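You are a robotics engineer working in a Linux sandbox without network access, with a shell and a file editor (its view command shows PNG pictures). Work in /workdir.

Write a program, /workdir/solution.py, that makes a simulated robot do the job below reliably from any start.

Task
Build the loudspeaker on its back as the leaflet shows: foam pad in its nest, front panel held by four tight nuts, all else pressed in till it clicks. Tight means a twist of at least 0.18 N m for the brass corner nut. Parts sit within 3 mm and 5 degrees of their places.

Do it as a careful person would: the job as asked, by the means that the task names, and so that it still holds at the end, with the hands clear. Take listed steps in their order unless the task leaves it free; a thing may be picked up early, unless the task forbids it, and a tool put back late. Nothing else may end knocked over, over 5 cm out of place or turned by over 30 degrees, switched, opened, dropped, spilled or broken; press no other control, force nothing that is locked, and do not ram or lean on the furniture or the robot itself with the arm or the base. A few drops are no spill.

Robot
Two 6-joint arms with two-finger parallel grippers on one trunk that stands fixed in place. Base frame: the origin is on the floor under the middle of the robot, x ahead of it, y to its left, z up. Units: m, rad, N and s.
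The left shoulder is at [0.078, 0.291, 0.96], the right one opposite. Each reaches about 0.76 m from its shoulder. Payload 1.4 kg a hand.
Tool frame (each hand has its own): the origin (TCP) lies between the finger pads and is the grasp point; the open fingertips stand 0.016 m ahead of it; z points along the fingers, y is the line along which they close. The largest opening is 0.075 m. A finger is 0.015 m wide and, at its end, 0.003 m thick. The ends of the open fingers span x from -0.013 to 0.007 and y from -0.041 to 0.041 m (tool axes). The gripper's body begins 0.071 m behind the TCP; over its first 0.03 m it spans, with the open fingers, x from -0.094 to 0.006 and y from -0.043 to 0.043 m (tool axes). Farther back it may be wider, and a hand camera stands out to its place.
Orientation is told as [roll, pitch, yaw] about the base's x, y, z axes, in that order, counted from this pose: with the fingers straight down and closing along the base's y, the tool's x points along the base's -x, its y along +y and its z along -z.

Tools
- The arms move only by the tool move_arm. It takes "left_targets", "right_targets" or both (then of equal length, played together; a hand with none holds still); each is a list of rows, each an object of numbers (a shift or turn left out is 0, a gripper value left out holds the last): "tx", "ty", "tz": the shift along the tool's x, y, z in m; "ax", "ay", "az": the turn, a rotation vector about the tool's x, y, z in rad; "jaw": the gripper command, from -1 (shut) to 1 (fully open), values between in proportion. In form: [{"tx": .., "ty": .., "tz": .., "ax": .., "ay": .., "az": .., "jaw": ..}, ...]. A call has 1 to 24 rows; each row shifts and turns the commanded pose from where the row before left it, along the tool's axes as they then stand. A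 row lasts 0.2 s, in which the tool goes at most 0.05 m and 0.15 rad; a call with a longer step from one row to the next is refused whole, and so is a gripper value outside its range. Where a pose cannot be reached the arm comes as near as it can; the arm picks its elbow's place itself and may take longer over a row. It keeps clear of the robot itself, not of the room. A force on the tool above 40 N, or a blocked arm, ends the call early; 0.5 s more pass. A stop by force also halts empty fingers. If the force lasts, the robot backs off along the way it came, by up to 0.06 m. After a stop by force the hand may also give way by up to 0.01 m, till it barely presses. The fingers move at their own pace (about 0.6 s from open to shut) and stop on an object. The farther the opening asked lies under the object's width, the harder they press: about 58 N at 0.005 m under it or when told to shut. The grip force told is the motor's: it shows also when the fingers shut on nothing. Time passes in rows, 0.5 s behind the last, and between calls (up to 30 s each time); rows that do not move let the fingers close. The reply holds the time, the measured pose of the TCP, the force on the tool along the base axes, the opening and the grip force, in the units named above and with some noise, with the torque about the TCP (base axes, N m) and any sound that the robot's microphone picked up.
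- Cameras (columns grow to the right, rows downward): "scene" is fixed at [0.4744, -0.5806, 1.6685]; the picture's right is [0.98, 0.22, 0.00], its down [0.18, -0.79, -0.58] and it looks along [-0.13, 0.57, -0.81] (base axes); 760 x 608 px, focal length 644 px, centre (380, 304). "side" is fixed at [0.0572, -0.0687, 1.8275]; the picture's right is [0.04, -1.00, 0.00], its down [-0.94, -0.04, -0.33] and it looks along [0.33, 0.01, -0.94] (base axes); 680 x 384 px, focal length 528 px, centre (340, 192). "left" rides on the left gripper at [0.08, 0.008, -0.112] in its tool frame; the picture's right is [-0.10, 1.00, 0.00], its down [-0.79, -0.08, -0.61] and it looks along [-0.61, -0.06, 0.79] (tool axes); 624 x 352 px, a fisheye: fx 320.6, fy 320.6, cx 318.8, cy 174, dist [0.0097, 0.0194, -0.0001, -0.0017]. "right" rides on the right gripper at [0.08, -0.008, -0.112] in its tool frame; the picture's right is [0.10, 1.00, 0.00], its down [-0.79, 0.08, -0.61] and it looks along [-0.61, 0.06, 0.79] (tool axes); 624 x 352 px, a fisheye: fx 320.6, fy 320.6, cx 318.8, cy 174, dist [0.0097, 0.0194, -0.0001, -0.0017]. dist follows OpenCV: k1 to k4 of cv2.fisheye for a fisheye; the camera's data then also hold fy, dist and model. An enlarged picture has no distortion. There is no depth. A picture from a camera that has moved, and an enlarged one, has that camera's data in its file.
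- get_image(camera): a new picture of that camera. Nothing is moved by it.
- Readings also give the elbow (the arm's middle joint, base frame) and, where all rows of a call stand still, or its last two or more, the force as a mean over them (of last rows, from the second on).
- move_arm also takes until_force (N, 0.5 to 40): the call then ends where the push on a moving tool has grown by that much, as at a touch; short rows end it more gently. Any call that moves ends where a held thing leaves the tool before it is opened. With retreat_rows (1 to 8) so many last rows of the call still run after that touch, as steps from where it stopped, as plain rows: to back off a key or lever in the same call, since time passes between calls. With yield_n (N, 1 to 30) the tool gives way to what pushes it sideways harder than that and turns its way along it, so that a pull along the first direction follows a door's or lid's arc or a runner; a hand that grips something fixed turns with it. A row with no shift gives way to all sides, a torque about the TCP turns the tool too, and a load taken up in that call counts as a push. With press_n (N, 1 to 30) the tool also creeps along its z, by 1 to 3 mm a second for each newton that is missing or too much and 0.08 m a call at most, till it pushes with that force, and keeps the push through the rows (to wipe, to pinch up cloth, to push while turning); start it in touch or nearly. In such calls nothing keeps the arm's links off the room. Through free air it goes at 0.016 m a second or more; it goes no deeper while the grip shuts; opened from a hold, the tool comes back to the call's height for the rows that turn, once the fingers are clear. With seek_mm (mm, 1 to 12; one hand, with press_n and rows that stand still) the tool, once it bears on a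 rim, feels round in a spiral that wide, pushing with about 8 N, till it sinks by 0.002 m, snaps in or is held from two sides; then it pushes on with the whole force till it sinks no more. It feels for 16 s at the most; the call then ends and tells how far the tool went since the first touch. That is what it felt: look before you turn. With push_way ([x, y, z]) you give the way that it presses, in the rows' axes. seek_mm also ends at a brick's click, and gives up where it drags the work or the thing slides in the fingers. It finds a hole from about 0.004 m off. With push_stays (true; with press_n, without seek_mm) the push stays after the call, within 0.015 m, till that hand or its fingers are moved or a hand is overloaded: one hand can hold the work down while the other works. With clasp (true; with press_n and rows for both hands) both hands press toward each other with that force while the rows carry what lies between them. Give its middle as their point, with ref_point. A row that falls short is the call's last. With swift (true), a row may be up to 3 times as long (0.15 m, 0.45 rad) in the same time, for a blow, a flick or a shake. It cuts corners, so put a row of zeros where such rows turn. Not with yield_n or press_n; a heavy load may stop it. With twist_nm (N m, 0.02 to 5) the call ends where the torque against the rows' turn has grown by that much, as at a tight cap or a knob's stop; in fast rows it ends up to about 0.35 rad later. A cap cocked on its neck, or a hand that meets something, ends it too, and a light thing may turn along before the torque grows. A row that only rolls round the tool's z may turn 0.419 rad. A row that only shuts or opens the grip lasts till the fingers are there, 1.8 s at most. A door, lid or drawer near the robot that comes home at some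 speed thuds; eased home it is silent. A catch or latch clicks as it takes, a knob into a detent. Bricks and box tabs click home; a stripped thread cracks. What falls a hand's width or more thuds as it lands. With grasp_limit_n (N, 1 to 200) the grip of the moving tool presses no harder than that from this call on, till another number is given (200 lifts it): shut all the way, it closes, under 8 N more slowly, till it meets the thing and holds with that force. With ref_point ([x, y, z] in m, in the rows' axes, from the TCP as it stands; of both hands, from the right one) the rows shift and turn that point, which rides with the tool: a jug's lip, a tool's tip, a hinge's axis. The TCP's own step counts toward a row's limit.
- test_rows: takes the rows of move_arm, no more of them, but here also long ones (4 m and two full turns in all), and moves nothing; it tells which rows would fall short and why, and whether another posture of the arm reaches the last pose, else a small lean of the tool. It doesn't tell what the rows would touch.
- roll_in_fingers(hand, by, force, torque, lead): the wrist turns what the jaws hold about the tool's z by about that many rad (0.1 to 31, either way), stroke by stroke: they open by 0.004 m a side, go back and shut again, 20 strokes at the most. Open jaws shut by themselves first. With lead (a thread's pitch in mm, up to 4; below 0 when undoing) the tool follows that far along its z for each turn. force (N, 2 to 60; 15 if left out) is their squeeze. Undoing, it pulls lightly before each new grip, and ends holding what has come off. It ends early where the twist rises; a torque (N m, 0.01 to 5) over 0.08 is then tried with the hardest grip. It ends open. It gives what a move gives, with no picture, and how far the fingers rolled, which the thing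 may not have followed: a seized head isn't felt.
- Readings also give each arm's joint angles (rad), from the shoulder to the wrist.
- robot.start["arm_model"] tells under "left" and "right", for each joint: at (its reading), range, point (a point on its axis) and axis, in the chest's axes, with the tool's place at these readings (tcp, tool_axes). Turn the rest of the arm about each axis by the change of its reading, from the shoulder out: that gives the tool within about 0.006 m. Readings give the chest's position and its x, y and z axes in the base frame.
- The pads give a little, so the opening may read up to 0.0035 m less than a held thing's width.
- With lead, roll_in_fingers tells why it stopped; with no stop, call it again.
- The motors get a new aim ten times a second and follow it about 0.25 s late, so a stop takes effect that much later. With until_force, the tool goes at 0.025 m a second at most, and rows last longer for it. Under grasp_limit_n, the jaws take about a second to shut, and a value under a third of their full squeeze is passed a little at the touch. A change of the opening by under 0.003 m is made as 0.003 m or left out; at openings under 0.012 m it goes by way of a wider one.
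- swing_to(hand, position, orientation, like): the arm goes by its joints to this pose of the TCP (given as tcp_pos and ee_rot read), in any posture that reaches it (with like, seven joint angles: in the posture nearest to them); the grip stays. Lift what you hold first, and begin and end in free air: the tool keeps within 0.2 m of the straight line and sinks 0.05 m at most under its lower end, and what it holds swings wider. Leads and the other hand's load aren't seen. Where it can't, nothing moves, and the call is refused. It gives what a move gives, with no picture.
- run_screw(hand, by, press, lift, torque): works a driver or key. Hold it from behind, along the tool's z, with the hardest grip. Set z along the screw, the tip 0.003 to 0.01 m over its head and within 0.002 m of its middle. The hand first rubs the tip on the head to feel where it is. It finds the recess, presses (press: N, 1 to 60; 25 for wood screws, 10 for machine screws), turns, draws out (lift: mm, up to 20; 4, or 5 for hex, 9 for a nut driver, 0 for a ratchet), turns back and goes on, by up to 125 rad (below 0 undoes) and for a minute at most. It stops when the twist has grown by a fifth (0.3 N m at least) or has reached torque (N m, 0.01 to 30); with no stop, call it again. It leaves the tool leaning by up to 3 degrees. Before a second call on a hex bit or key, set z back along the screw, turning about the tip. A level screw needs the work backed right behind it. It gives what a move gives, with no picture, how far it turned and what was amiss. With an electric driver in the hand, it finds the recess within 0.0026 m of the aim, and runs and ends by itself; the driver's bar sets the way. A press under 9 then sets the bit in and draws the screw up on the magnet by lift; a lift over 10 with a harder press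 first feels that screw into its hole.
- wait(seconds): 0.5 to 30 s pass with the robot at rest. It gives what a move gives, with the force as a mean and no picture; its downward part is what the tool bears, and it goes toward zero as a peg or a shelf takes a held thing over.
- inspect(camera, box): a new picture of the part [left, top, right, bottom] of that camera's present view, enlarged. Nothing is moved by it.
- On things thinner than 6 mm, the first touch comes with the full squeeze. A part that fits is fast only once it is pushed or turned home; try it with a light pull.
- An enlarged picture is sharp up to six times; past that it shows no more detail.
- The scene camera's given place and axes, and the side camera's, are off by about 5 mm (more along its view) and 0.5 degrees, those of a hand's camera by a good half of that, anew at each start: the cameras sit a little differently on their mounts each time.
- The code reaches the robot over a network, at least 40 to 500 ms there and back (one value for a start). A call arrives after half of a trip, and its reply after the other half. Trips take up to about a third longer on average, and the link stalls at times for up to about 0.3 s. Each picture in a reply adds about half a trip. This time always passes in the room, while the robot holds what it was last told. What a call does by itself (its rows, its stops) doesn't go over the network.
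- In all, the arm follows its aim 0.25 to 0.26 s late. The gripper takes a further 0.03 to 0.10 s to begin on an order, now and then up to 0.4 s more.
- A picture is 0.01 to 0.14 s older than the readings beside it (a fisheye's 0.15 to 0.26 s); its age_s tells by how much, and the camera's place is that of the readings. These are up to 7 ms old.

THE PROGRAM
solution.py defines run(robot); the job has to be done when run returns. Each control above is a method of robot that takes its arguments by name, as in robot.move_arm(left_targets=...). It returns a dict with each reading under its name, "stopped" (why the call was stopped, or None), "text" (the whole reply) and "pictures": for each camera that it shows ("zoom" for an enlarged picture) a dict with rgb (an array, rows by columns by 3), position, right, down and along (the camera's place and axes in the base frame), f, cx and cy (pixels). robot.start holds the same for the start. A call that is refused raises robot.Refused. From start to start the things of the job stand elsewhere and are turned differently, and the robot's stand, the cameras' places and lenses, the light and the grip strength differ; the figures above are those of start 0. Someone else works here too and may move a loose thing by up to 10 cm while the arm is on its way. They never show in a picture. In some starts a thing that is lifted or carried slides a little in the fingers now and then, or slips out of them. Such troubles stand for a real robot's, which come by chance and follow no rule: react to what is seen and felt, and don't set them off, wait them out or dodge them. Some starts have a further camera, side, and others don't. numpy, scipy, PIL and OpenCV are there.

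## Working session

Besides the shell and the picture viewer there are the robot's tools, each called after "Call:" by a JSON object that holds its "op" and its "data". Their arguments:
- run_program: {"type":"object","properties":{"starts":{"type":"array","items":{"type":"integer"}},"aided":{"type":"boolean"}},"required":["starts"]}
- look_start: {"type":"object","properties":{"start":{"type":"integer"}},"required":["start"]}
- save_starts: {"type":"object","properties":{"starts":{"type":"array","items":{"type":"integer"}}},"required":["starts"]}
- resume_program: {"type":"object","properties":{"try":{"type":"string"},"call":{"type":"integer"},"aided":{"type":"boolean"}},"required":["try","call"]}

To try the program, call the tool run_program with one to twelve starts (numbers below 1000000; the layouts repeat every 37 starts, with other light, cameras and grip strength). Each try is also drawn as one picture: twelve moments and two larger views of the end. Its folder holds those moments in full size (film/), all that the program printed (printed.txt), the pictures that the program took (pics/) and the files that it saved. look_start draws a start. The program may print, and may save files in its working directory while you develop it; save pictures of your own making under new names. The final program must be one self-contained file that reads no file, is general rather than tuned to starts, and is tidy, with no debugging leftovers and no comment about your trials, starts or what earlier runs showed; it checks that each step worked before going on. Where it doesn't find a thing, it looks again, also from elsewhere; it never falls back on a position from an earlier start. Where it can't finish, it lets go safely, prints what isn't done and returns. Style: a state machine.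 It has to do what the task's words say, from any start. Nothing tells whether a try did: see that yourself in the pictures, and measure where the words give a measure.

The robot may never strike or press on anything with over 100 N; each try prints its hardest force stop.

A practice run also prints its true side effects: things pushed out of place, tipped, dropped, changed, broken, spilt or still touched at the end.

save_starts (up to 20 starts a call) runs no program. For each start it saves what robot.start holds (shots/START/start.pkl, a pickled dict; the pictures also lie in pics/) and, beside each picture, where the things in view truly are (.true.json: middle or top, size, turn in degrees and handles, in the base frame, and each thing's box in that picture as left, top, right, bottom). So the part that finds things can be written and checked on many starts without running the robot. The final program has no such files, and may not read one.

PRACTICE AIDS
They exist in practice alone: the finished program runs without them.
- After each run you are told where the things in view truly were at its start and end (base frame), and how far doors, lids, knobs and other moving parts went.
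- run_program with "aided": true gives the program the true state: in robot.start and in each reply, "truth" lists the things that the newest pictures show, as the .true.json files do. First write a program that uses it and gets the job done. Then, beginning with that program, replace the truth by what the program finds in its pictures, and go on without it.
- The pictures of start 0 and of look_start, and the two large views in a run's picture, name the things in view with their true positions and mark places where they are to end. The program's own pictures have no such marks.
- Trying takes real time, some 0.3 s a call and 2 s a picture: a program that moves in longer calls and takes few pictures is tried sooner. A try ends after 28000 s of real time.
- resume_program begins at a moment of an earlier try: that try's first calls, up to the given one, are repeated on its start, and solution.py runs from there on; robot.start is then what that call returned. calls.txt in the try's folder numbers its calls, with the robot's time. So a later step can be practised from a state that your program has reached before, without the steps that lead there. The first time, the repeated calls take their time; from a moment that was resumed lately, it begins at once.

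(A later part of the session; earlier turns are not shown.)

```bash
cd /workdir && ls runs/057_start71/my22* runs/057_start71/my23* | tr '\n' ' '; python3 dev/mont.py 3 500 runs/057_start71/my22[3-9]*; cat src/65_bench.py
```

```text
runs/057_start71/my220_woofer.jpg runs/057_start71/my221_woofer.jpg runs/057_start71/my222_woofer.jpg runs/057_start71/my223_woofer.jpg runs/057_start71/my224_woofer.jpg runs/057_start71/my225_woofer.jpg runs/057_start71/my226_woofer.jpg runs/057_start71/my227_woofer.jpg runs/057_start71/my228_woofer.jpg runs/057_start71/my229_woofer.jpg 

# ---------------------------------------------------------------- getting about and looking

PARKED = np.array([0.22, 0.52, 1.03])
# Where the left hand looks over the board from: mm from the board's middle, then heading, lean and bank in degrees.
OUTLOOKS = [(-60, 60, 200, -20, 5, 0), (0, 20, 150, 0, 25, 0), (-20, -40, 160, 10, 20, 10), (-130, 90, 140, 0, 10, 0),
            (10, 120, 150, -50, 30, 10), (-70, 170, 170, -60, 0, 0), (-70, 200, 160, -120, -12, 0),
            (-20, 270, 150, -75, 15, -15), (-110, 290, 190, 10, -10, 0), (-60, 400, 170, 20, -10, 0)]
SEARCH_ORDER = ("panel", "woofer", "ring", "foam", "crossover", "tweeter", "tube", "capacitor", "nut")
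SEEN = 0.3


class Bench:
    """Both arms, and what they know of the table."""

    def __init__(self, robot):
        self.link, self.kinds = Link(robot), make_kinds()
        self.arms = [Arm(self.link, side) for side in ("left", "right")]
        self.fixed = {name: self.fixed_view(picture) for name, picture in robot.start["pictures"].items()
                      if name not in ("left", "right")}
        self.scene, self.reviewed, self.arm, self.goal, self.mirages = None, None, self.arms[0], np.eye(4), []

    def go(self, arm, T, opening=None):
        """Takes a hand, with what it holds, to a pose by a free way."""
        self.arm, self.goal, goal = arm, T, arm.joints(T)
        if arm.calibration.rough_joints(T)[1] < 0:
            raise OutOfReach("a pose is out of the arm's reach")
        points = hand_points(max(arm.opening, opening or 0))
        if arm.held:
            points = np.vstack([points, moved(arm.H, arm.held.kind.skin)])
        up, across, down = route(arm, self.scene.relief(arm.held), goal, points) if self.scene else ([], [goal], [])
        if up:
            arm.follow(up, rest=0)
        if arm.adrift:
            arm.anchor()
        arm.follow(across, rest=0 if down else 2, opening=opening)
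        if down:
            arm.follow(down)

    def park(self, *arms):
        for arm in arms:
            place = PARKED * [1, arm.sign, 1]
            T = pose(leaning(np.arctan2(*(place - arm.chain.base)[1::-1]), 15 * DEG), place)
            if np.abs(arm.joints(T) - arm.q).max() > 0.15:
                self.go(arm, T)

    def travel(self, arm, T, opening=None):
        self.park(*(other for other in self.arms if other is not arm))
        self.go(arm, T, opening)

    def fixed_view(self, picture):
        view = View(picture)
        view.cover([hull for arm in self.arms for hull in arm.hulls()] + [hull for hull, _ in trunk_shape().hulls()])
        return view

    def find_board(self):
        """Finds the board with the fixed cameras or, failing that, with those of the hands."""
        self.scene = None
        self.park(*self.arms)
        views = [self.fixed_view(self.link("get_image", camera=name)["pictures"][name]) for name in self.fixed]
        score, board = find_board(views + list(self.fixed.values()), self.kinds, 0.007)
        for arm in self.arms:
            if score < 0.6:
                self.travel(arm, pose(leaning(-0.3 * arm.sign, 0), (0.38, 0.1 * arm.sign, 1.04)))
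                score, board = max((score, board), find_board([arm.look("wide")], self.kinds, 0.05), key=lambda x: x[0])
        if score < 0.4:
            raise Trouble("the work board is not to be seen")
        self.scene, self.reviewed = Scene(self.kinds, board), board

    def outlooks(self, arm):
        """Takes a hand over its half of the board, and yields a picture from each place."""
        relief = self.scene.relief()
        changes = grid((0, -30, 30, -60, 60), (0, 10, -10, 20), (0, 30))
        for x, y, z, heading, lean, bank in OUTLOOKS:
            places = (np.array([x, y * arm.sign, z]) + changes * [1, 0, 1]) * MM
            poses = self.scene.board @ pose(leaning(heading * arm.sign * DEG, (lean + changes[:, 1]) * DEG,
                                                    bank * arm.sign * DEG), places)
            cost = awkwardness(arm, relief, poses, MAX_OPENING, 0.02) + np.abs(changes) @ (0.03, 0.1, 0.03)
            if np.isfinite(cost.min()):
                try:
                    self.travel(arm, poses[cost.argmin()], MAX_OPENING)
                except OutOfReach:
                    arm.barred.append(self.goal)
                else:
                    yield arm.look("wide")

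    def calibrate(self):
        """Learns where each hand truly is by the board and the cabinet, and returns the pictures taken for it."""
        views, landmarks = [], self.scene.parts()
        for arm in self.arms:
            arm.calibration, arm.grip_frame, arm.finger_doubt = Calibration(arm.chain), np.eye(4), 6.0
            taken = [(view, arm.learn_from(view, landmarks)) for view in self.outlooks(arm)]
            if sum(good for _, good in taken) < 4:
                raise Trouble(f"the {arm.side} camera does not make out the cabinet")
            arm.find_fingers([view for view, _ in taken[:5]])
            views += [view for view, _ in taken]
        return views

    def find_trunk(self, views):
        """Finds the robot's own shelf in the views; the shoulders tell its place only within a centimetre."""
        T = shift(np.mean([arm.calibration.base_shift for arm in self.arms], 0))
        twists = spreads(np.diag([0.007, 0.003, 0.001]), [0.006 * Z])
        found = fit(views, [(trunk_shape(), T)], T[:3, 3], twists, self.scene.parts())
        self.scene.trunk = trunk_shape(), found.move @ T if found.score > SEEN else T

    def tiles(self):
        """Enlarged pictures of the table from those fixed cameras that show the cabinet."""
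        self.park(*self.arms)
        views, board = [], self.scene.board
        for name, whole in self.fixed.items():
            tiles = []
            for y in (-0.28, 0, 0.28):
                pixels = whole.project(moved(board, [0, y, 0]) + 0.21 * around(16))
                box = np.clip([pixels.min(0), pixels.max(0)], 0, whole.free.shape[::-1]).round().astype(int)
                if np.diff(box, axis=0).min() > 40:
                    tiles.append(self.fixed_view(self.link("inspect", camera=name, box=box.ravel().tolist())["pictures"]["zoom"]))
            found = fit(tiles, self.scene.parts(), board[:3, 3], spreads(np.eye(3) * 0.01, np.eye(3) * 0.01))
            for tile in tiles if found.score > 0.5 else ():
                tile.T, tile.blurred = inv(found.move) @ tile.T, {}
                views.append(tile)
        return views

    def views_round(self, point):
        """Pictures of the surroundings of a point from above, one from each side."""
        views = []
        for side in (Y, -Y):
            with suppress(NoWay):
                arm, T = viewpoint(self.scene, self.arms, point, 2.0, unit(Z + 0.4 * side))
                self.travel(arm, T, MAX_OPENING)
                views.append(arm.look("wide", at=point))
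        return views

    def has_gone(self, thing, views):
        """Whether the views show the place of a part without the part."""
        others = self.scene.parts(thing)
        chosen = best_views(views, self.scene.under(thing.middle, thing.kind), others, 3)
        return bool(chosen) and refine(chosen, thing.kind, thing.T, others, 0.002).score < 0.4

    def take_stock(self, views, wanted):
        """Looks for those of the wanted parts that the scene lacks, or that have gone from their places."""
        scene = self.scene
        gone = [thing for thing in scene.things if not thing.seated and self.has_gone(thing, views)]
        scene.things = [thing for thing in scene.things if thing not in gone]
        for name in SEARCH_ORDER:
            kind, missing = self.kinds[name], wanted.count(name) - len(scene.loose(name))
            if missing > 0:
                found = [sighting for sighting in search(views, scene, kind, missing, scene.things) if not any(
                    other is kind and np.linalg.norm(moved(sighting.T, kind.middle) - place) < 0.01
                    for other, place in self.mirages)]
                known = [thing for thing in gone if thing.kind is kind]
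                for T, _ in distinct(kind, found + [Sighting(thing.T, 0.4) for thing in known])[:missing]:
                    scene.add(next((thing for thing in known if thing.T is T), Thing(kind, T)))

    def face(self, thing, facing=None):
        """Brings a camera close to a part, and returns that arm."""
        arm, T = viewpoint(self.scene, self.arms, thing.middle, np.clip(thing.kind.size / 0.045, 1, 1.5), facing)
        self.travel(arm, T, MAX_OPENING)
        return arm

    def examine(self, thing, facing=None):
        """Finds the pose of a loose part from close by; tells whether the part is there."""
        scene, kind = self.scene, thing.kind
        try:
            view, others = self.face(thing, facing).look(kind.zoom, at=thing.middle), scene.parts(thing)
        except NoWay:
            return False
        found = refine([view], kind, thing.T, others, 0.003)
        if found.score < 0.6 or thing is not scene.panel:
            spot = scene.under(thing.middle, kind)
            heights = scene.relief(thing).height(spot + grid(*[np.linspace(-1, 1, 9) * (kind.size + 0.004)] * 2))
            hows = ["level"] if np.abs(heights - spot[2]).max() < 0.002 else ["level", "tilted"]
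            anew, tumbled = (locate([view], scene, kind, spot, others, some) for some in (hows, ["tumbled"]))
            anew = tumbled if tumbled.score > anew.score + (0.12 if kind.turns else 0.03) else anew
            found = anew if anew.score > max(found.score - 0.03, SEEN) else found
        elsewhere = np.linalg.norm(moved(found.T, kind.middle) - thing.middle) > 0.012
        return (found.score > 0.4 or not elsewhere) and self.note(thing, found, view)

    def note(self, thing, found, view):
        """Takes over a sighting of a part, if it is credible."""
        kind, others, blue = thing.kind, self.scene.parts(thing), thing.kind.name == "capacitor"
        if (found.score <= SEEN or self.scene.in_wood(moved(found.T, kind.middle), kind)
                or blue and not shows_blue(view, kind, found.T, others)):
            return False
        thing.update(found.T)
        if blue:
            thing.up += silver_end(view, thing, others)
        return True

    def sight_resting(self, arm, thing, lift=0.0005, tilt=0.008, perhaps=None):
        """Corrects the pose of a part from where the hand is, also trying another pose; tells whether the part is there."""
        view, guesses = arm.look(thing.kind.zoom, at=thing.middle), [thing] + [Thing(thing.kind, perhaps)] * (perhaps is not None)
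        found = [track(view, guess, self.scene.parts(thing), guess.middle, np.diag([0.001, 0.001, lift]),
                       np.diag([tilt, tilt, min(0.0012 / thing.kind.reach, 0.05)])) for guess in guesses]
        return self.note(thing, max(found, key=lambda sighting: sighting.score), view)

    def sight_in_depth(self, thing, seat):
        """Finds a part near its seat in the cabinet from two sides, which tells its height and tilt too."""
        scene, views = self.scene, []
        for side in (Y, -Y):
            view = self.face(thing, unit(Z + 0.6 * side)).look("normal", at=thing.middle)
            view.T, view.blurred = inv(self.sight_cabinet(self.arm, thing.middle, view)) @ view.T, {}
            views.append(view)
        for view in views:
            view.T = scene.cabinet.T @ view.T
        guesses = [scene.cabinet.T @ seat @ pose(turn(Y * tilt), Z * abs(tilt) * thing.kind.reach) for tilt in (0, 0.1, -0.1)]
        guesses.append(scene.dropped(thing.kind, thing.T))
        found = [refine(views, thing.kind, T, scene.parts(thing), 0.003, 0.002, 0.04) for T in guesses]
        return self.note(thing, max(found, key=lambda sighting: sighting.score), views[0])

    def sight_held(self, arm):
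        """Corrects the pose of the part in the fingers, where it may have slid."""
        thing, T = arm.held, arm.T
        thing.T = T @ arm.H
        if thing.kind.soft:
            return
        shifts = np.array([0.0003 * unit(np.cross(Z, T[:3, 1])), 0.0005 * T[:3, 1], 0.001 * Z])
        view, pad, found = arm.look(thing.kind.zoom, at=thing.middle), moved(T, PAD), None
        for angle in np.array([0, 10, -10, 22, -22, 35, -35]) * DEG:
            guess = Thing(thing.kind, pose(turn(T[:3, 1] * angle), pad) @ shift(-pad) @ thing.T)
            other = track(view, guess, self.scene.parts(thing), T[:3, 3], shifts, (T[:3, :3] * [0.01, 0.03, 0.01]).T)
            if found is None or other.score > max(found.score + 0.12, 0.55):
                found = other
            if found.score > 0.6 or not found.score:
                break
        if found.score > 0.2:
            thing.update(found.T)
            arm.H = inv(T) @ thing.T

    def sight_stud(self, arm, seat):
        """The seat of a nut, moved to where its stud stands in the panel's wider hole."""
        view = arm.look("normal", at=moved(self.scene.cabinet.T, seat[:3, 3]))
        T = self.sight_cabinet(arm, moved(self.scene.cabinet.T, seat[:3, 3]), view)
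        found = fit([view], [(stud_shape(), T @ seat)], moved(T, seat[:3, 3]), spreads(np.eye(3)[:2] * 0.0007), [arm.held.part])
        return inv(T) @ found.move @ T @ seat if found.score > 0.35 else seat

    def sight_landing(self, arm, place):
        """How far from a place in the cabinet the held part has come down, and whether it was made out.

        One picture tells the height roughly and, if the part has come down at the place's height, the rest exactly.
        """
        thing, point = arm.held, moved(self.scene.cabinet.T, place)
        thing.T, view = arm.T @ arm.H, arm.look("normal", at=point)
        point, sight = moved(self.sight_cabinet(arm, point, view), place), thing.middle - view.eye
        height = thing.T[2, 3] - point[2]
        T = shift(-sight * height * sight[2] / (sight[2] ** 2 + (2 * thing.kind.size) ** 2)) @ thing.T
        found = refine([view], thing.kind, T, self.scene.parts(thing), 0.001, 1e-5, 0.02)
        return np.r_[((found.T if found.score > 0.2 else T)[:3, 3] - point)[:2], height], found.score > 0.25

    def review_cabinet(self):
        """Looks at the cabinet from an easy posture if it seems to have moved, for a stretched arm misjudges its place."""
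        if np.linalg.norm((self.scene.cabinet.T - self.reviewed)[:3, 3]) > 0.006:
            point = moved(self.scene.cabinet.T, np.array([-60, 0, RIM]) * MM)
            arm, T = viewpoint(self.scene, self.arms, point, 1.5)
            self.travel(arm, T, MAX_OPENING)
            self.reviewed = self.sight_cabinet(arm, point, arm.look("wide", at=point), 0.025)

    def sight_cabinet(self, arm, point, view=None, spread=0.01):
        """Finds the cabinet anew round a point of it, and returns its pose as this arm sees it."""
        scene, view = self.scene, view or arm.look("wide" if arm.held is self.scene.panel else "normal", at=point)
        parts, others = [thing.part for thing in scene.assembly], scene.parts(*scene.assembly)
        found = fit([view], parts, point, spreads(np.diag([0.002, 0.002, 0.001]), np.diag([0.004, 0.004, 0.01])), others)
        if found.score < 0.55:
            twists = spreads(np.diag([spread, spread, 0.002]), np.diag([0.005, 0.005, 5 * spread]))
            wider = fit_hard([view], parts, point, twists, others, 0.55, round(spread / MM))
            found = wider if wider.score > found.score + 0.05 else found
        if found.score < 0.35:
            self.reviewed = np.eye(4)
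            raise Trouble("the cabinet is not where it was")
        T = found.move @ scene.cabinet.T
        scene.move_assembly(T)
        return Tls: cannot access 'runs/057_start71/my23*': No such file or directory
```

View /workdir/view/m.png

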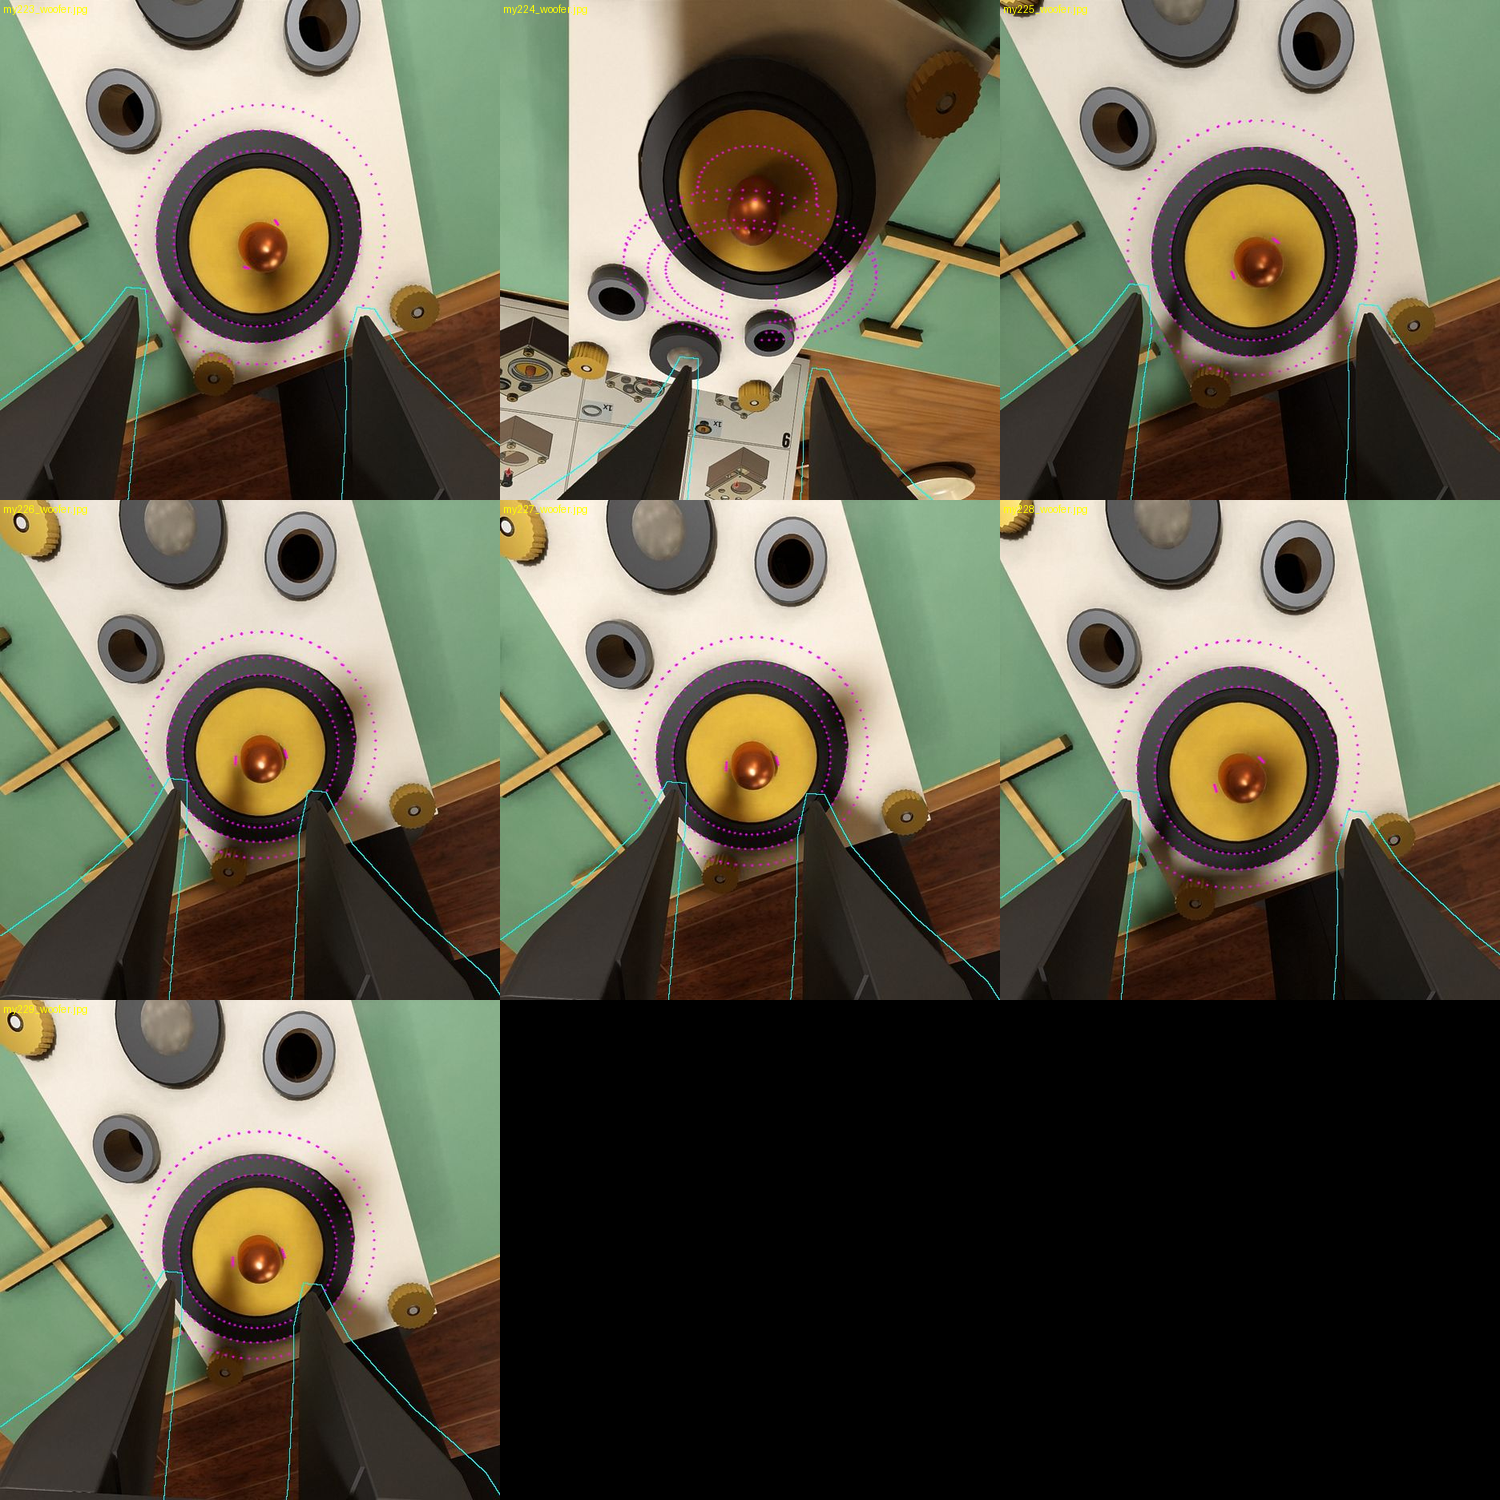

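```bash
cd /workdir && sed -n 265,445p src/70_builder.py
```

```text
        self.thing.failures += self.thing.relays > 4
        return State.CHOOSE if self.aside else State.LOOK

    def insert(self):
        """Lines the held part up with its seat by sight, works it in and presses it home."""
        bench, step, kind, arm = self.bench, self.step, self.thing.kind, self.move.arm
        step.deliveries += 1
        bench.travel(arm, self.hand_for(shift(0, 0, kind.entry + kind.hover) @ self.seat))
        self.check_hold()
        seat = self.sight_seat(arm)
        if kind.name == "nut":
            step.seat = bench.sight_stud(arm, step.seat)
        arm.glide(self.hand_for(shift(0, 0, kind.entry + 0.004) @ seat), pace=0.3)
        seat, step.at_seat, bench.link.latched = self.sight_seat(arm), True, False
        if tilt_of(self.hand_for(seat) @ arm.H) > 2 * DEG:
            raise Askew(f"the {kind.name} has turned in the fingers")
        (self.peck_in if kind.reach < 0.02 else self.rub_in)(arm, seat)
        if kind.name == "nut":
            arm.lower(arm.H[:3, 3], 0.004)
        else:
            self.send_home(arm, seat)
        self.let_go()
        return State.STANCE if kind.name == "nut" else State.CHECK

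    def rub_in(self, arm, seat):
        """Sets a large part down on the rim of its seat, and rubs it in."""
        kind, tip = self.thing.kind, arm.H[:3, 3]
        arm.trim(tip, seat[:3, 3] + kind.entry * Z, 0.0005, self.hand_for(seat)[:3, :3] if kind.turns else None, (0.002, 0.006))
        arm.lower(tip, moved(arm.T, tip)[2] - seat[2, 3] - max(kind.entry - 0.0045, -0.0005))
        self.work_in(seat, max(kind.entry - 0.0035, 0.0035 if kind.short else 0.002), 24)

    def peck_in(self, arm, seat):
        """Sets a small part down on its seat, sees how far off it is, and sets it down anew till it drops in."""
        kind, tip, entry = self.thing.kind, arm.H[:3, 3], self.thing.kind.entry
        q, move, sight = arm.q, seat[:3, 3] + entry * Z - moved(arm.T, tip), unit(seat[:3, 3] - moved(arm.T, arm.eye))
        doubts = np.array([unit(np.cross(Z, sight)), unit(sight * [1, 1, 0]) / max(-sight[2], 0.4)])
        doubts *= 0.0003 if kind.name == "nut" else 0.0009
        unseen, heights = 0, [-0.0018 if kind.name == "nut" else 0.0]
        for count in range(7 if kind.name == "tube" else 14):
            q = q + arm.fine_step(tip, move, None)[0]
            arm.touch_down(q, tip)
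            off, seen = self.bench.sight_landing(arm, self.step.seat[:3, 3] + entry * Z)
            if np.linalg.norm((moved(arm.T, tip) - seat[:3, 3])[:2]) > 0.008:
                break
            looks_sunk = kind.name != "nut" or off[:2] @ sight[:2] * sight[2] > 0.0015 * (1 - sight[2] ** 2)
            if off[2] < min(max(heights[-3:]) - 0.0022, -0.0028 if looks_sunk else -0.005):
                return
            heights.append(off[2])
            unseen = 0 if seen else unseen + 1
            if unseen > 1 and kind.name == "nut":
                raise Askew("the nut has turned in the fingers")
            wish = np.sqrt(max(count - 2, 0) / 2) * np.array([np.cos(2.4 * count), np.sin(2.4 * count)]) @ doubts
            move = (wish - off) * [1, 1, 0]
            move = unit(move) * (min(0.7 * np.linalg.norm(move), 0.002) if count else min(np.linalg.norm(move), 0.004))
        raise Trouble(f"the {kind.name} does not go in")

    def send_home(self, arm, seat):
        kind = self.thing.kind
        arm.glide(self.hand_for(shift(0, 0, kind.short) @ seat), pace=0.15, free=False)
        if kind.soft:
            self.shuffle(arm, seat)
        self.work_in(seat, kind.short + 0.0025, 12)
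        if not kind.short:
            self.bear_on(arm, arm.H[:3, 3], PRESS_FORCES if kind.clicks else (3,))

    def shuffle(self, arm, seat):
        """Slides a part that can tip in the fingers to and fro along its nest, so that neither end stays on the rim."""
        tip = arm.H[:3, 3]
        for x in (3, 6, 0, -3, -6, 0):
            arm.rub(tip, (moved(seat, X * x * MM) - moved(arm.T, tip)) * [1, 1, 0], 0.0, 2, 1.5)

    def sight_seat(self, arm):
        if arm.held:
            self.bench.sight_held(arm)
        return self.bench.sight_cabinet(arm, self.seat[:3, 3]) @ self.step.seat

    def work_in(self, seat, height, rubs):
        """Rubs the held part to and fro over its seat, in a widening spiral, till it has sunk to that height."""
        arm, kind, tip, drag = self.move.arm, self.thing.kind, self.move.arm.H[:3, 3], 0.2
        for count in range(rubs):
            here = moved(arm.T, tip)
            if here[2] - seat[2, 3] < height or self.clicked:
                return
            move = (seat[:3, 3] - here + turn(Z * 2.4 * count) @ X * 0.0005 * np.sqrt(count)) * [1, 1, 0]
            if np.linalg.norm(move) > 0.009:
                break
            move += 0.001 * unit(move)
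            angle = gap(arm.T, self.hand_for(seat))[5] + 0.0004 / kind.reach * (count % 3 - 1) if kind.turns else None
            force = 2 + kind.weight / 3 + count % 4 // 3 * 2
            arm.rub(tip, move, angle, force, drag * force)
            drag = np.clip(drag + 50 * (here + move - moved(arm.T, tip)) @ unit(move), 0, 0.8)
        raise Trouble(f"the {kind.name} does not go in")

    def bear_on(self, arm, point, forces):
        """Pushes down harder and harder, till the part clicks or the hand slides off."""
        start = moved(arm.T, point)
        for force in forces:
            if self.clicked or np.linalg.norm(moved(arm.T, point) - start) > 0.007 + self.thing.kind.short + 0.0007 * force:
                break
            arm.push(point, force)
        arm.relax()

    def check(self):
        """A click tells that the part is home; without one, it is looked at."""
        bench, thing, kind = self.bench, self.thing, self.thing.kind
        if self.clicked:
            return self.done()
        if kind.soft:
            there, seat = bench.sight_in_depth(thing, self.step.seat), self.seat
        else:
            arm = bench.face(thing)
            seat = self.seat if thing is self.scene.panel else self.sight_seat(arm)
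            there = bench.sight_resting(arm, thing, lift=0.003, tilt=0.03, perhaps=seat)
        if not there:
            return State.LOOK
        aside, above = np.linalg.norm((thing.middle - moved(seat, kind.middle))[:2]), thing.T[2, 3] - seat[2, 3]
        turned = min(np.linalg.norm(gap(T, thing.T)[3:]) for T in seat @ kind.spins()) if kind.turns else tilt_of(thing.T)
        if not kind.clicks and aside < 0.0055 and above < 0.0025 and turned < 4 * DEG and tilt_of(thing.T) < 0.003 / kind.reach:
            return self.done()
        near = aside < (0.004 if kind.clicks else 0.007) and above < kind.entry + 0.002 and turned < 15 * DEG
        return State.PRESS if kind.press and near and thing.up >= 0 and self.step.presses < 3 else State.PLAN

    def press(self):
        """Presses the part home with the fingertips."""
        thing, kind, before = self.thing, self.thing.kind, self.thing.T
        self.step.presses += 1
        arm, T = plan_press(self.scene, self.bench.arms, thing)
        self.bench.travel(arm, shift(0, 0, 0.015) @ T, kind.press.opening)
        if not self.bench.sight_resting(arm, thing) and self.step.presses > 2:
            return State.LOOK
        T = shift((thing.T - before)[:3, 3]) @ T
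        arm.arrive(shift(0, 0, 0.004) @ T)
        arm.trim(FINGERTIP, moved(T, FINGERTIP), 0.0008, above=(0.002, 0.004), tries=3)
        arm.glide(shift(0, 0, min(self.seat[2, 3] - thing.T[2, 3], 0)) @ T, pace=0.15, free=False)
        self.bear_on(arm, FINGERTIP, PRESS_FORCES if kind.clicks else (3, 6))
        arm.rise(0.03)
        return State.CHECK

    def done(self):
        self.thing.T, self.thing.seated = self.seat, True
        self.steps.pop(0)
        return State.CHOOSE

    def put_nut(self, height):
        self.thing.T = shift(0, 0, height) @ self.seat

    def sight_nut(self, arm):
        """Where the nut's seat is as this arm sees it, and how high the nut stands above it if it can be made out."""
        nut, height, view = self.thing, self.height, arm.look("normal", at=self.thing.middle)
        seat = self.bench.sight_cabinet(arm, self.seat[:3, 3], view) @ self.step.seat
        self.put_nut(height)
        found = refine([view], nut.kind, shift(0, 0, height) @ seat, self.scene.parts(nut), 0.0005, 0.003)
        return seat[:3, 3], (found.T - seat)[2, 3] if found.score > SEEN else None

    def stance(self):
        """Plans the strokes on a nut, and tries one over it to see how the hand's place errs with its heading."""
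        nut, step, sightings = self.thing, self.step, []
        self.put_nut(max(self.height, 0))
        stroke = plan_stroke(self.scene, self.bench.arms, nut, self.seat)
        for heading in (stroke.last, stroke.middle, stroke.first):
            self.bench.travel(stroke.arm, on_nut(stroke, nut.T[:3, 3] + 0.01 * Z, heading), NUT_OPENING)
            sightings.append(self.sight_nut(stroke.arm))
        seats, heights = np.array([seat for seat, _ in sightings]), [height for _, height in sightings if height is not None]
        if heights:
            self.put_nut(np.median(heights))
        elif not step.strokes:
            raise Lost("the nut is not on its stud")
        step.stroke = stroke._replace(seat=self.seat[:3, 3], drift=seats - seats[-1])
        return State.SCREW if self.height < FREE_THREAD + 0.003 or step.strokes > 3 else State.PLAN

    def to_nut(self, heading):
        """Has the open fingers stand round the nut at a heading."""
        stroke = self.step.stroke
        T = on_nut(stroke, self.seat[:3, 3] + max(self.height, 0) * Z, heading)
        miss = gap(stroke.arm.T, T)
        if np.linalg.norm(miss[:3]) > 0.009 or np.linalg.norm(miss[3:]) > 0.2:
            self.bench.travel(stroke.arm, shift(0, 0, 0.008) @ T, NUT_OPENING)
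            stroke.arm.arrive(T)

    def grip_nut(self, base, heading, grip):
        nut, arm = self.thing, self.step.stroke.arm
```

```bash
cd /workdir && sed -n 1,200p src/55_find.py
```

```text
# ---------------------------------------------------------------- finding things in pictures

BINS, UNSEEN, OUTLINE_ERROR = 8, 0.25, 0.15 * MM
# Colours as log(red / green) and log(blue / green), with their spread.
GREY, BLUE, DARK_GREEN = (0.02, -0.03, 0.11), (-0.4, 0.55, 0.3), (-0.85, -0.6, 0.3)
BRASS, YELLOW, PALE_YELLOW = (0.17, -0.85, 0.28), (0.12, -0.9, 0.17), (0.07, -0.59, 0.12)
GLARE, WOOD, GROUND = (0.02, -0.2, 0.14), (0.25, -0.5, 0.25), [(-0.27, -0.28, 0.12), (0.42, -0.65, 0.2)]
# What a part shows, however it is turned: rings (radius and height in mm) and the colours to be seen there.
LOOKS = {"crossover": [(19, 4, [DARK_GREEN, GREY]), (10, 4, [DARK_GREEN, GREY]), (26, 4, [DARK_GREEN])],
         "capacitor": [(3, 8, [BLUE])], "foam": [(17, 22, [PALE_YELLOW])], "panel": [(60, 23, [GREY])],
         "nut": [(7, 10, [BRASS, PALE_YELLOW, GLARE])], "tube": [(7, 14, [GREY])], "tweeter": [(16, 20, [GREY])],
         "woofer": [(25, 42, [YELLOW]), (45, 44, [GREY])], "ring": [(46.5, 8, [GREY])],
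         "cabinet": [(45, 10, [WOOD, GREY])]}


def hue(rgb):
    rgb = rgb.astype(np.float32) + 6
    return np.log(rgb[..., [0, 2]] / rgb[..., [1]])


def edge_field(view):
    """For each direction and pixel: how plainly an edge with that normal passes within a pixel."""
    image = view.level(1)
    gx, gy = (cv2.Sobel(image, cv2.CV_32F, *order) / 4 for order in ((1, 0), (0, 1)))
    xx, yy, xy = (gx * gx).sum(2), (gy * gy).sum(2), (gx * gy).sum(2)
    contrast = (xx + yy) / (cv2.blur(np.linalg.norm(image, axis=2), (5, 5)) + 60) ** 2
    strength, angle = contrast / (contrast + 0.1 ** 2), np.arctan2(2 * xy, xx - yy) / 2
    field = np.array([strength * np.cos(angle - k * np.pi / BINS) ** 12 for k in range(BINS)], np.float32)
    for layer in field:
        layer[:] = np.maximum(layer - cv2.blur(layer, (9, 9)) / 2, 0)
        layer[:] = cv2.GaussianBlur(cv2.dilate(layer, np.ones((3, 3))), (0, 0), 1)
    field[:, view.free == 0] = field[:, [0, -1]] = field[:, :, [0, -1]] = UNSEEN
    return field


def agreement(view, field, parts, offsets, blockers=(), spacing=5):
    """How well the parts' outlines lie on edges, for each offset of the parts."""
    points, tangents = outlines(view, parts, spacing)
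    seen = clear_of(view.eye, points, parts, blockers)
    if seen.sum() < 8:
        return np.full(len(offsets), UNSEEN)
    points, tangents = points[seen], tangents[seen]
    dx, dy = (view.project(points + 1e-4 * tangents) - view.project(points)).T
    bins = np.round(np.arctan2(dx, -dy) / np.pi * BINS).astype(int) % BINS
    a, b = (((points - view.eye) @ view.T[:3, :3]).T.astype(np.float32), (offsets @ view.T[:3, :3]).T.astype(np.float32))
    scale = np.float32(view.f) / np.maximum(a[2] + b[2][:, None], 0.01)
    u, v = (np.clip((a[k] + b[k][:, None]) * scale + np.float32(view.centre[k] + 0.5), 0, field.shape[2 - k] - 1).astype(int)
            for k in (0, 1))
    return field[bins, v, u].mean(1)


def find_board(views, kinds, tilt):
    """The pose of the board with the cabinet and the panel on it, and how well it fits the best view."""
    def parts(T):
        return [(board_shape(), T), (kinds["cabinet"].shape, T), (kinds["panel"].shape, T @ shift(np.array(PANEL_REST) * MM))]

    middle, best = np.array([0.43, 0, 0.77]), (0.0, None)
    offsets = grid(np.arange(-0.2, 0.2, 0.01), np.arange(-0.22, 0.22, 0.01), (-0.04, -0.02, 0, 0.02, 0.04))
    for view in views:
        small = view.cut(middle, 0.7, 0.005)
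        field = edge_field(small)
        turned = [shift(middle) @ spin(yaw * DEG) for yaw in range(-24, 25, 3)]
        worth = np.array([agreement(small, field, parts(T), offsets, spacing=6) for T in turned])
        for _ in range(3):
            i, j = np.unravel_index(worth.argmax(), worth.shape)
            worth[:, np.linalg.norm(offsets - offsets[j], axis=1) < 0.045] = 0
            T = shift(offsets[j]) @ turned[i]
            found = fit([view], parts(T), T[:3, 3], spreads(np.diag([0.008, 0.008, 0.015]), np.diag([tilt, tilt, 0.03])))
            T = found.move @ T
            if found.count > 100 and found.score > best[0]:
                best = found.score, shift(T[:3, 3]) @ spin(yaw_of(T))
        view.blurred.clear()
    return best


def likeness(views, kind, spots, blockers, on_board, on_panel):
    """For each spot: how plainly the views show the part's colours there, and the board, table or pale panel round about."""
    total, seen, rings = np.zeros(len(spots)), np.full(len(spots), 0.5), LOOKS[kind.name]
    for view in views:
        index = np.flatnonzero(unhidden(view, spots + rings[0][1] * MM * Z, [], blockers))
        image = cv2.GaussianBlur(view.rgb, (0, 0), 1)
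        colours, light = hue(image), np.log(image.mean(2) + 6)
        if on_board[index].sum() > 200:
            cast = np.median(sampled(colours, view.project(spots[index[on_board[index]]])[None])[0], 0) - GROUND[0][:2]
            colours -= cast * (np.abs(cast).max() < 0.22)

        def like(hues):
            return np.max([np.exp(-0.5 * ((colours - np.float32(h[:2])) ** 2).sum(2) / h[2] ** 2) for h in hues], 0)

        def ring(radius, height):
            pixels = view.project(spots[index, None] + (radius * around(8) + height * Z) * MM)
            return tuple(np.moveaxis(np.clip(pixels[..., ::-1] + 0.5, 0, np.array(light.shape) - 1).astype(int), -1, 0))

        likes, inner, outer = [like(hues) for _, _, hues in rings], ring(*rings[0][:2]), ring(kind.reach / MM + 16, 0)
        own = np.prod([some[ring(*r[:2])].mean(1) for some, r in zip(likes, rings)], 0) ** (1 / len(rings))
        darker = np.clip((np.median(light[outer], 1) - np.median(light[inner], 1)) / 0.5, 0, 0.6)
        apart = np.maximum(own - 0.7 * np.median(likes[0][outer], 1), 0) * np.minimum(like(GROUND)[outer].mean(1) / 0.5, 1)
        total[index] += np.where(on_panel[index], own * darker, apart)
        seen[index] += 1
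    return total / seen


def rests(kind, how):
    """The poses, about its middle, in which a part may rest: level, tilted by something under it, or tumbled."""
    count = int(2 * np.pi * kind.size / 0.006)
    yaws = spin(np.arange(count) * 2 * np.pi / count)
    standing = yaws[:count // kind.turns + 1] if kind.turns else yaws[:1]
    if how == "tumbled":
        poses, tilts = [], kind.tumbles
    elif how == "tilted":
        angles = (18,) if kind.name in ("crossover", "foam") else (18, 38)
        poses = [pose(turn(axis * angle * DEG)) @ T for axis in around(8) for angle in angles for T in standing]
        tilts = [Y * (kind.lying + angle * DEG) for angle in (-18, 18) if kind.lying]
    else:
        poses, tilts = list(standing) + [pose(turn(X * np.pi))] * (kind.name == "tube"), [Y * kind.lying] * bool(kind.lying)
    return [T @ shift(-kind.middle) for T in poses + [T @ pose(turn(tilt)) for T in yaws for tilt in tilts]]


Sighting = namedtuple("Sighting", "T score")


def refine(views, kind, T, blockers, size, lift=0.0007, tilt=0.01):
    """Fits a part near a pose, within about these spreads."""
    middle = moved(T, kind.middle)
    twists = spreads(np.diag([size, size, lift]), np.diag([tilt, tilt, min(size / kind.reach, 0.15)]))
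    found = fit([view.cut(middle, kind.size + 4 * size + 0.004) for view in views], [(kind.shape, T)], middle, twists, blockers)
    return Sighting(found.move @ T, min(found.score, 1.6 * found.weakest) if found.count > 20 else 0.0)


def track(view, thing, blockers, pivot, shifts, turns):
    """Fits a part that may have moved by these spreads (one in each row) or, if that fits plainly better, by more."""
    part = view.cut(thing.middle, thing.kind.size + 0.025)
    near, far = (fit([part], [thing.part], pivot, spreads(scale * shifts, scale * turns), blockers) for scale in (1, 4))
    found, scale = (far, 4) if far.score > near.score + 0.05 and far.count > 0.8 * near.count else (near, 1)
    # A part's apparent size tells its distance only roughly, so what was known before counts along the line of sight.
    sight, firmness = thing.middle - view.eye, np.linalg.inv(scale ** 2 * shifts.T @ shifts)
    step = moved(found.move, pivot) - pivot
    back = sight @ firmness @ step / (sight @ firmness @ sight + (thing.kind.size / OUTLINE_ERROR) ** 2)
    return Sighting(shift(-back * sight) @ found.move @ thing.T, found.score if found.count > 15 else 0.0)


def shows_blue(view, kind, T, blockers):
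    """Whether the capacitor's blue sleeve is to be seen at this pose."""
    points = moved(T, kind.middle + 0.87 * (kind.corners - kind.middle))
    blue = hue(sampled(view.level(1), view.project(points)[None]))[0, :, 1] > 0.08
    seen = unhidden(view, points, [], blockers)
    return (blue & seen).sum() >= 0.1 * seen.sum()


def silver_end(view, capacitor, blockers):
    """Evidence that the capacitor's top end is the silver one (above 0) or the plain blue one (below 0)."""
    evidence = 0.0
    for sign, z in ((1, 32), (-1, 0)):
        points = moved(capacitor.T, (np.vstack([2 * around(4), 4 * around(8)]) + z * Z) * MM)
        facing = sign * capacitor.T[:3, 2] @ unit(view.eye - points.mean(0))
        if facing > 0.5 and unhidden(view, points, [], blockers).mean() > 0.9:
            blue = np.median(hue(sampled(view.level(1), view.project(points)[None])) @ (-0.5, 1))
            evidence += sign * min(2.5 * (facing - 0.45), 1) * np.clip((0.07 - blue) / 0.12, -1, 1)
    return evidence


def traces_board(view, part, board):
    """Whether the outline of a part runs round a corner of the work board, which looks much like it."""
    points = outline_in(view, [part], (), np.zeros(3))[-1]
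    rays = points - view.eye
    behind = moved(inv(board), points + rays * (board[2, 3] - points[:, 2:]) / rays[:, 2:])
    return (np.abs((np.abs(behind[:, :2]) / MM - BOARD_HALF).max(1)) < 8).sum() > 0.4 * len(points)


def locate(views, scene, kind, spot, blockers, hows, enough=0.6):
    """The best pose of a part that rests near a spot, however it is turned."""
    radius = min(0.009 + 0.3 * kind.size, 0.03)
    small = [view.cut(spot + 0.015 * Z, kind.size + radius + 0.006, 0.0008) for view in views]
    fields = [edge_field(view) for view in small]
    steps = np.arange(-radius, radius + 1e-4, 0.002)
    offsets, best = grid(steps, steps), Sighting(None, 0.0)
    for how in (how for how in hows if how != "tumbled" or kind.tumbles):
        poses = [scene.dropped(kind, shift(spot) @ T, how == "tilted") for T in rests(kind, how)]
        worth = np.array([sum(agreement(view, field, [(kind.shape, T)], offsets, blockers)
                              for view, field in zip(small, fields)) for T in poses])
        for i in np.argsort(-worth.max(1))[:3]:
            T = scene.dropped(kind, shift(offsets[worth[i].argmax()]) @ poses[i], how == "tilted")
            found = [refine(views, kind, T, blockers, 0.002, 0.0015 if hows == ["level"] else 0.0007)]
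            if hows != ["level"]:
                loose = refine(views, kind, found[0].T, blockers, 0.002, 0.004, 0.15)
                found += [loose._replace(score=loose.score - 0.04)] * bool(tilt_of(loose.T) * kind.reach > 0.003)
            found = [Sighting(T, score - 0.08 * (kind.name == "nut" and tilt_of(T) > 0.2)) for T, score in found
                     if not (how == "tumbled" and kind.turns and traces_board(views[0], (kind.shape, T), scene.board))]
            best = max([best] + found, key=lambda sighting: sighting.score)
        if best.score > enough:
            break
    return best


def best_views(views, spot, blockers, count):
    """The views from different places that show most of the surroundings of a spot, the sharpest first."""
    points, chosen = spot + 0.012 * Z + 0.022 * around(8), []
    worth = [unhidden(view, points, [], blockers).mean() ** 3 * min(view.f / np.linalg.norm(view.eye - spot), 2000)
```

```bash
cd /workdir && for s in 69 72; do n=$(grep -n "TROUBLE Lost" runs/057_start$s/log.txt | head -1 | cut -d: -f1); sed -n "$((n-19)),$((n+7))p" runs/057_start$s/log.txt | cut -c1-170; echo; done
```

```text
   landed 0.41 off [5.59 6.78 -1.8] tilt 1.2 Fz 2.9 #136
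   peck -135/-8/1 [-2.8 -5.1 16.0] lag [6.5 39.7 17.6 4.1 5.8 2.5]
   cabinet 0.59/227 [0.9 0.7 -1.0] [-2.6 2.6 0.9] total [-38.6 -3.2 20.3] true [-40.0 -5.0 -1553.3] #137
   landed 0.33 off [-2.87 -3.06 5.2] tilt 3.5 Fz 9.5 #138
   peck -135/-8/1 [-0.4 -6.9 15.6] lag [3.2 41.4 14.1 17.9 9.3 3.6]
   cabinet 0.59/225 [0.4 0.5 -0.8] [-1.5 2.3 0.3] total [-38.5 -2.9 20.5] true [-40.0 -5.0 -1553.3] #139
   landed 0.34 off [-0.24 -4.99 4.5] tilt 3.3 Fz 8.8 #140
   peck -135/-10/-1 [2.1 2.0 7.9] lag [7.0 9.7 12.6 20.5 -19.1 5.4]
   cabinet 0.59/197 [-0.2 -0.1 -0.9] [-1.8 1.6 -1.4] total [-38.9 -3.3 19.2] true [-40.0 -5.0 -1553.3] #141
   landed 0.44 off [5.22 5.39 -3.1] tilt 1.5 Fz -0.3 #142
   lower [3.6 1.6 6.1]
   jaw 44 -> 44.8
STANCE nut c652 t1540 u147 r2986
   cabinet 0.63/195 [0.2 0.5 -1.0] [-1.2 0.8 3.8] total [-38.6 -2.5 23.0] true [-40.0 -5.0 -1553.3] #143
   nut 0.26 height -99.0 err [1.3 -0.4 3.0] y-89 t41 at [-95.0 58.0 107.5] #144
   cabinet 0.58/452 [0.1 -0.2 0.4] [-2.6 4.1 -8.6] total [-39.4 -3.7 14.4] true [-40.0 -5.0 -1553.3] #145
   nut 0.14 height -99.0 err [1.6 -0.0 3.0] y-89 t41 at [-95.0 58.0 107.5] #146
   cabinet 0.68/244 [0.3 -0.1 0.2] [-0.9 3.6 -0.1] total [-39.5 -4.0 14.3] true [-40.0 -5.0 -1553.3] #147
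   nut 0.28 height -99.0 err [1.6 0.2 3.0] y-89 t41 at [-95.0 58.0 107.5] #148
   TROUBLE Lost('the nut is not on its stud')
RECOVER nut c662 t1561 u148 r3007
nut: the nut is not on its stud
   jaw 62 -> 61.9
LOOK nut c666 t1570 u148 r3013
   see nut l -134/-10/-0 0.48 moved [2.3 1.3 1.8] 40.8deg tilt 41 err [-0.7 -1.1 1.2] y-89 t41 #149
PLAN nut c669 t1578 u149 r3022
   plan nut left 2.6 final 45/-16/1 -30/25/0 G [-3.3 0.0 20.7] open [44.5 44.5]

   landed 0.72 off [0.33 0.20 -1.7] tilt 3.5 Fz 1.6 #139
   peck -59/-22/-2 [-6.1 -1.5 8.9] lag [4.6 37.5 -7.2 10.5 11.3 2.0]
   cabinet 0.54/131 [0.4 -0.4 -0.8] [0.3 1.8 1.0] total [-69.8 1.0 17.5] true [-61.0 0.0 -1553.3] #140
   landed 0.71 off [-0.25 -0.56 -1.2] tilt 3.7 Fz 1.3 #141
   peck -59/-22/-2 [-5.8 -0.1 8.4] lag [4.4 38.3 -11.6 17.8 11.8 1.4]
   cabinet 0.50/153 [-0.5 -0.1 -0.9] [0.8 -0.9 0.9] total [-70.2 1.1 18.4] true [-61.0 0.0 -1553.3] #142
   landed 0.70 off [0.82 1.00 -1.6] tilt 3.4 Fz 2.3 #143
   peck -59/-22/-2 [-6.0 -1.2 8.7] lag [4.3 38.7 -10.3 15.3 10.3 0.9]
   cabinet 0.63/141 [-1.3 0.3 3.1] [-0.5 -16.0 0.1] total [-69.8 1.4 18.4] true [-61.0 0.0 -1553.3] #144
   landed 0.68 off [1.56 -0.29 -5.3] tilt 3.8 Fz 2.4 #145
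   lower [-5.7 -1.2 9.0]
   jaw 44 -> 44.8
STANCE nut c636 t1231 u168 r2568
   cabinet 0.61/198 [8.4 -1.4 -0.5] [-5.4 -0.1 2.4] total [-61.3 -0.3 20.8] true [-61.0 0.0 -1553.3] #146
   nut 0.22 height -99.0 err [-8.4 3.6 -2.2] y65 t49 at [-107.0 58.0 106.5] #147
   cabinet 0.63/451 [-0.5 0.9 -0.2] [-2.6 -2.2 -5.7] total [-61.9 -0.2 15.1] true [-61.0 0.0 -1553.3] #148
   nut 0.07 height -99.0 err [-8.1 3.0 -2.2] y65 t49 at [-107.0 58.0 106.5] #149
   cabinet 0.61/243 [0.2 0.4 -0.2] [1.4 -5.5 -3.4] total [-61.5 -0.0 11.6] true [-61.0 0.0 -1553.3] #150
   nut 0.09 height -99.0 err [-8.7 2.5 -2.2] y65 t49 at [-107.0 58.0 106.5] #151
   TROUBLE Lost('the nut is not on its stud')
RECOVER nut c650 t1263 u169 r2596
nut: the nut is not on its stud
   jaw 61 -> 61.6
LOOK nut c654 t1269 u169 r2600
   see nut l 75/-10/-0 0.51 moved [-8.8 1.6 -3.3] 48.9deg tilt 49 err [0.1 0.8 1.0] y65 t49 #152
PLAN nut c656 t1271 u169 r2604
   plan nut left 2.6 final -13/24/4 76/-25/0 G [1.4 0.0 21.6] open [44.5 44.5]
```

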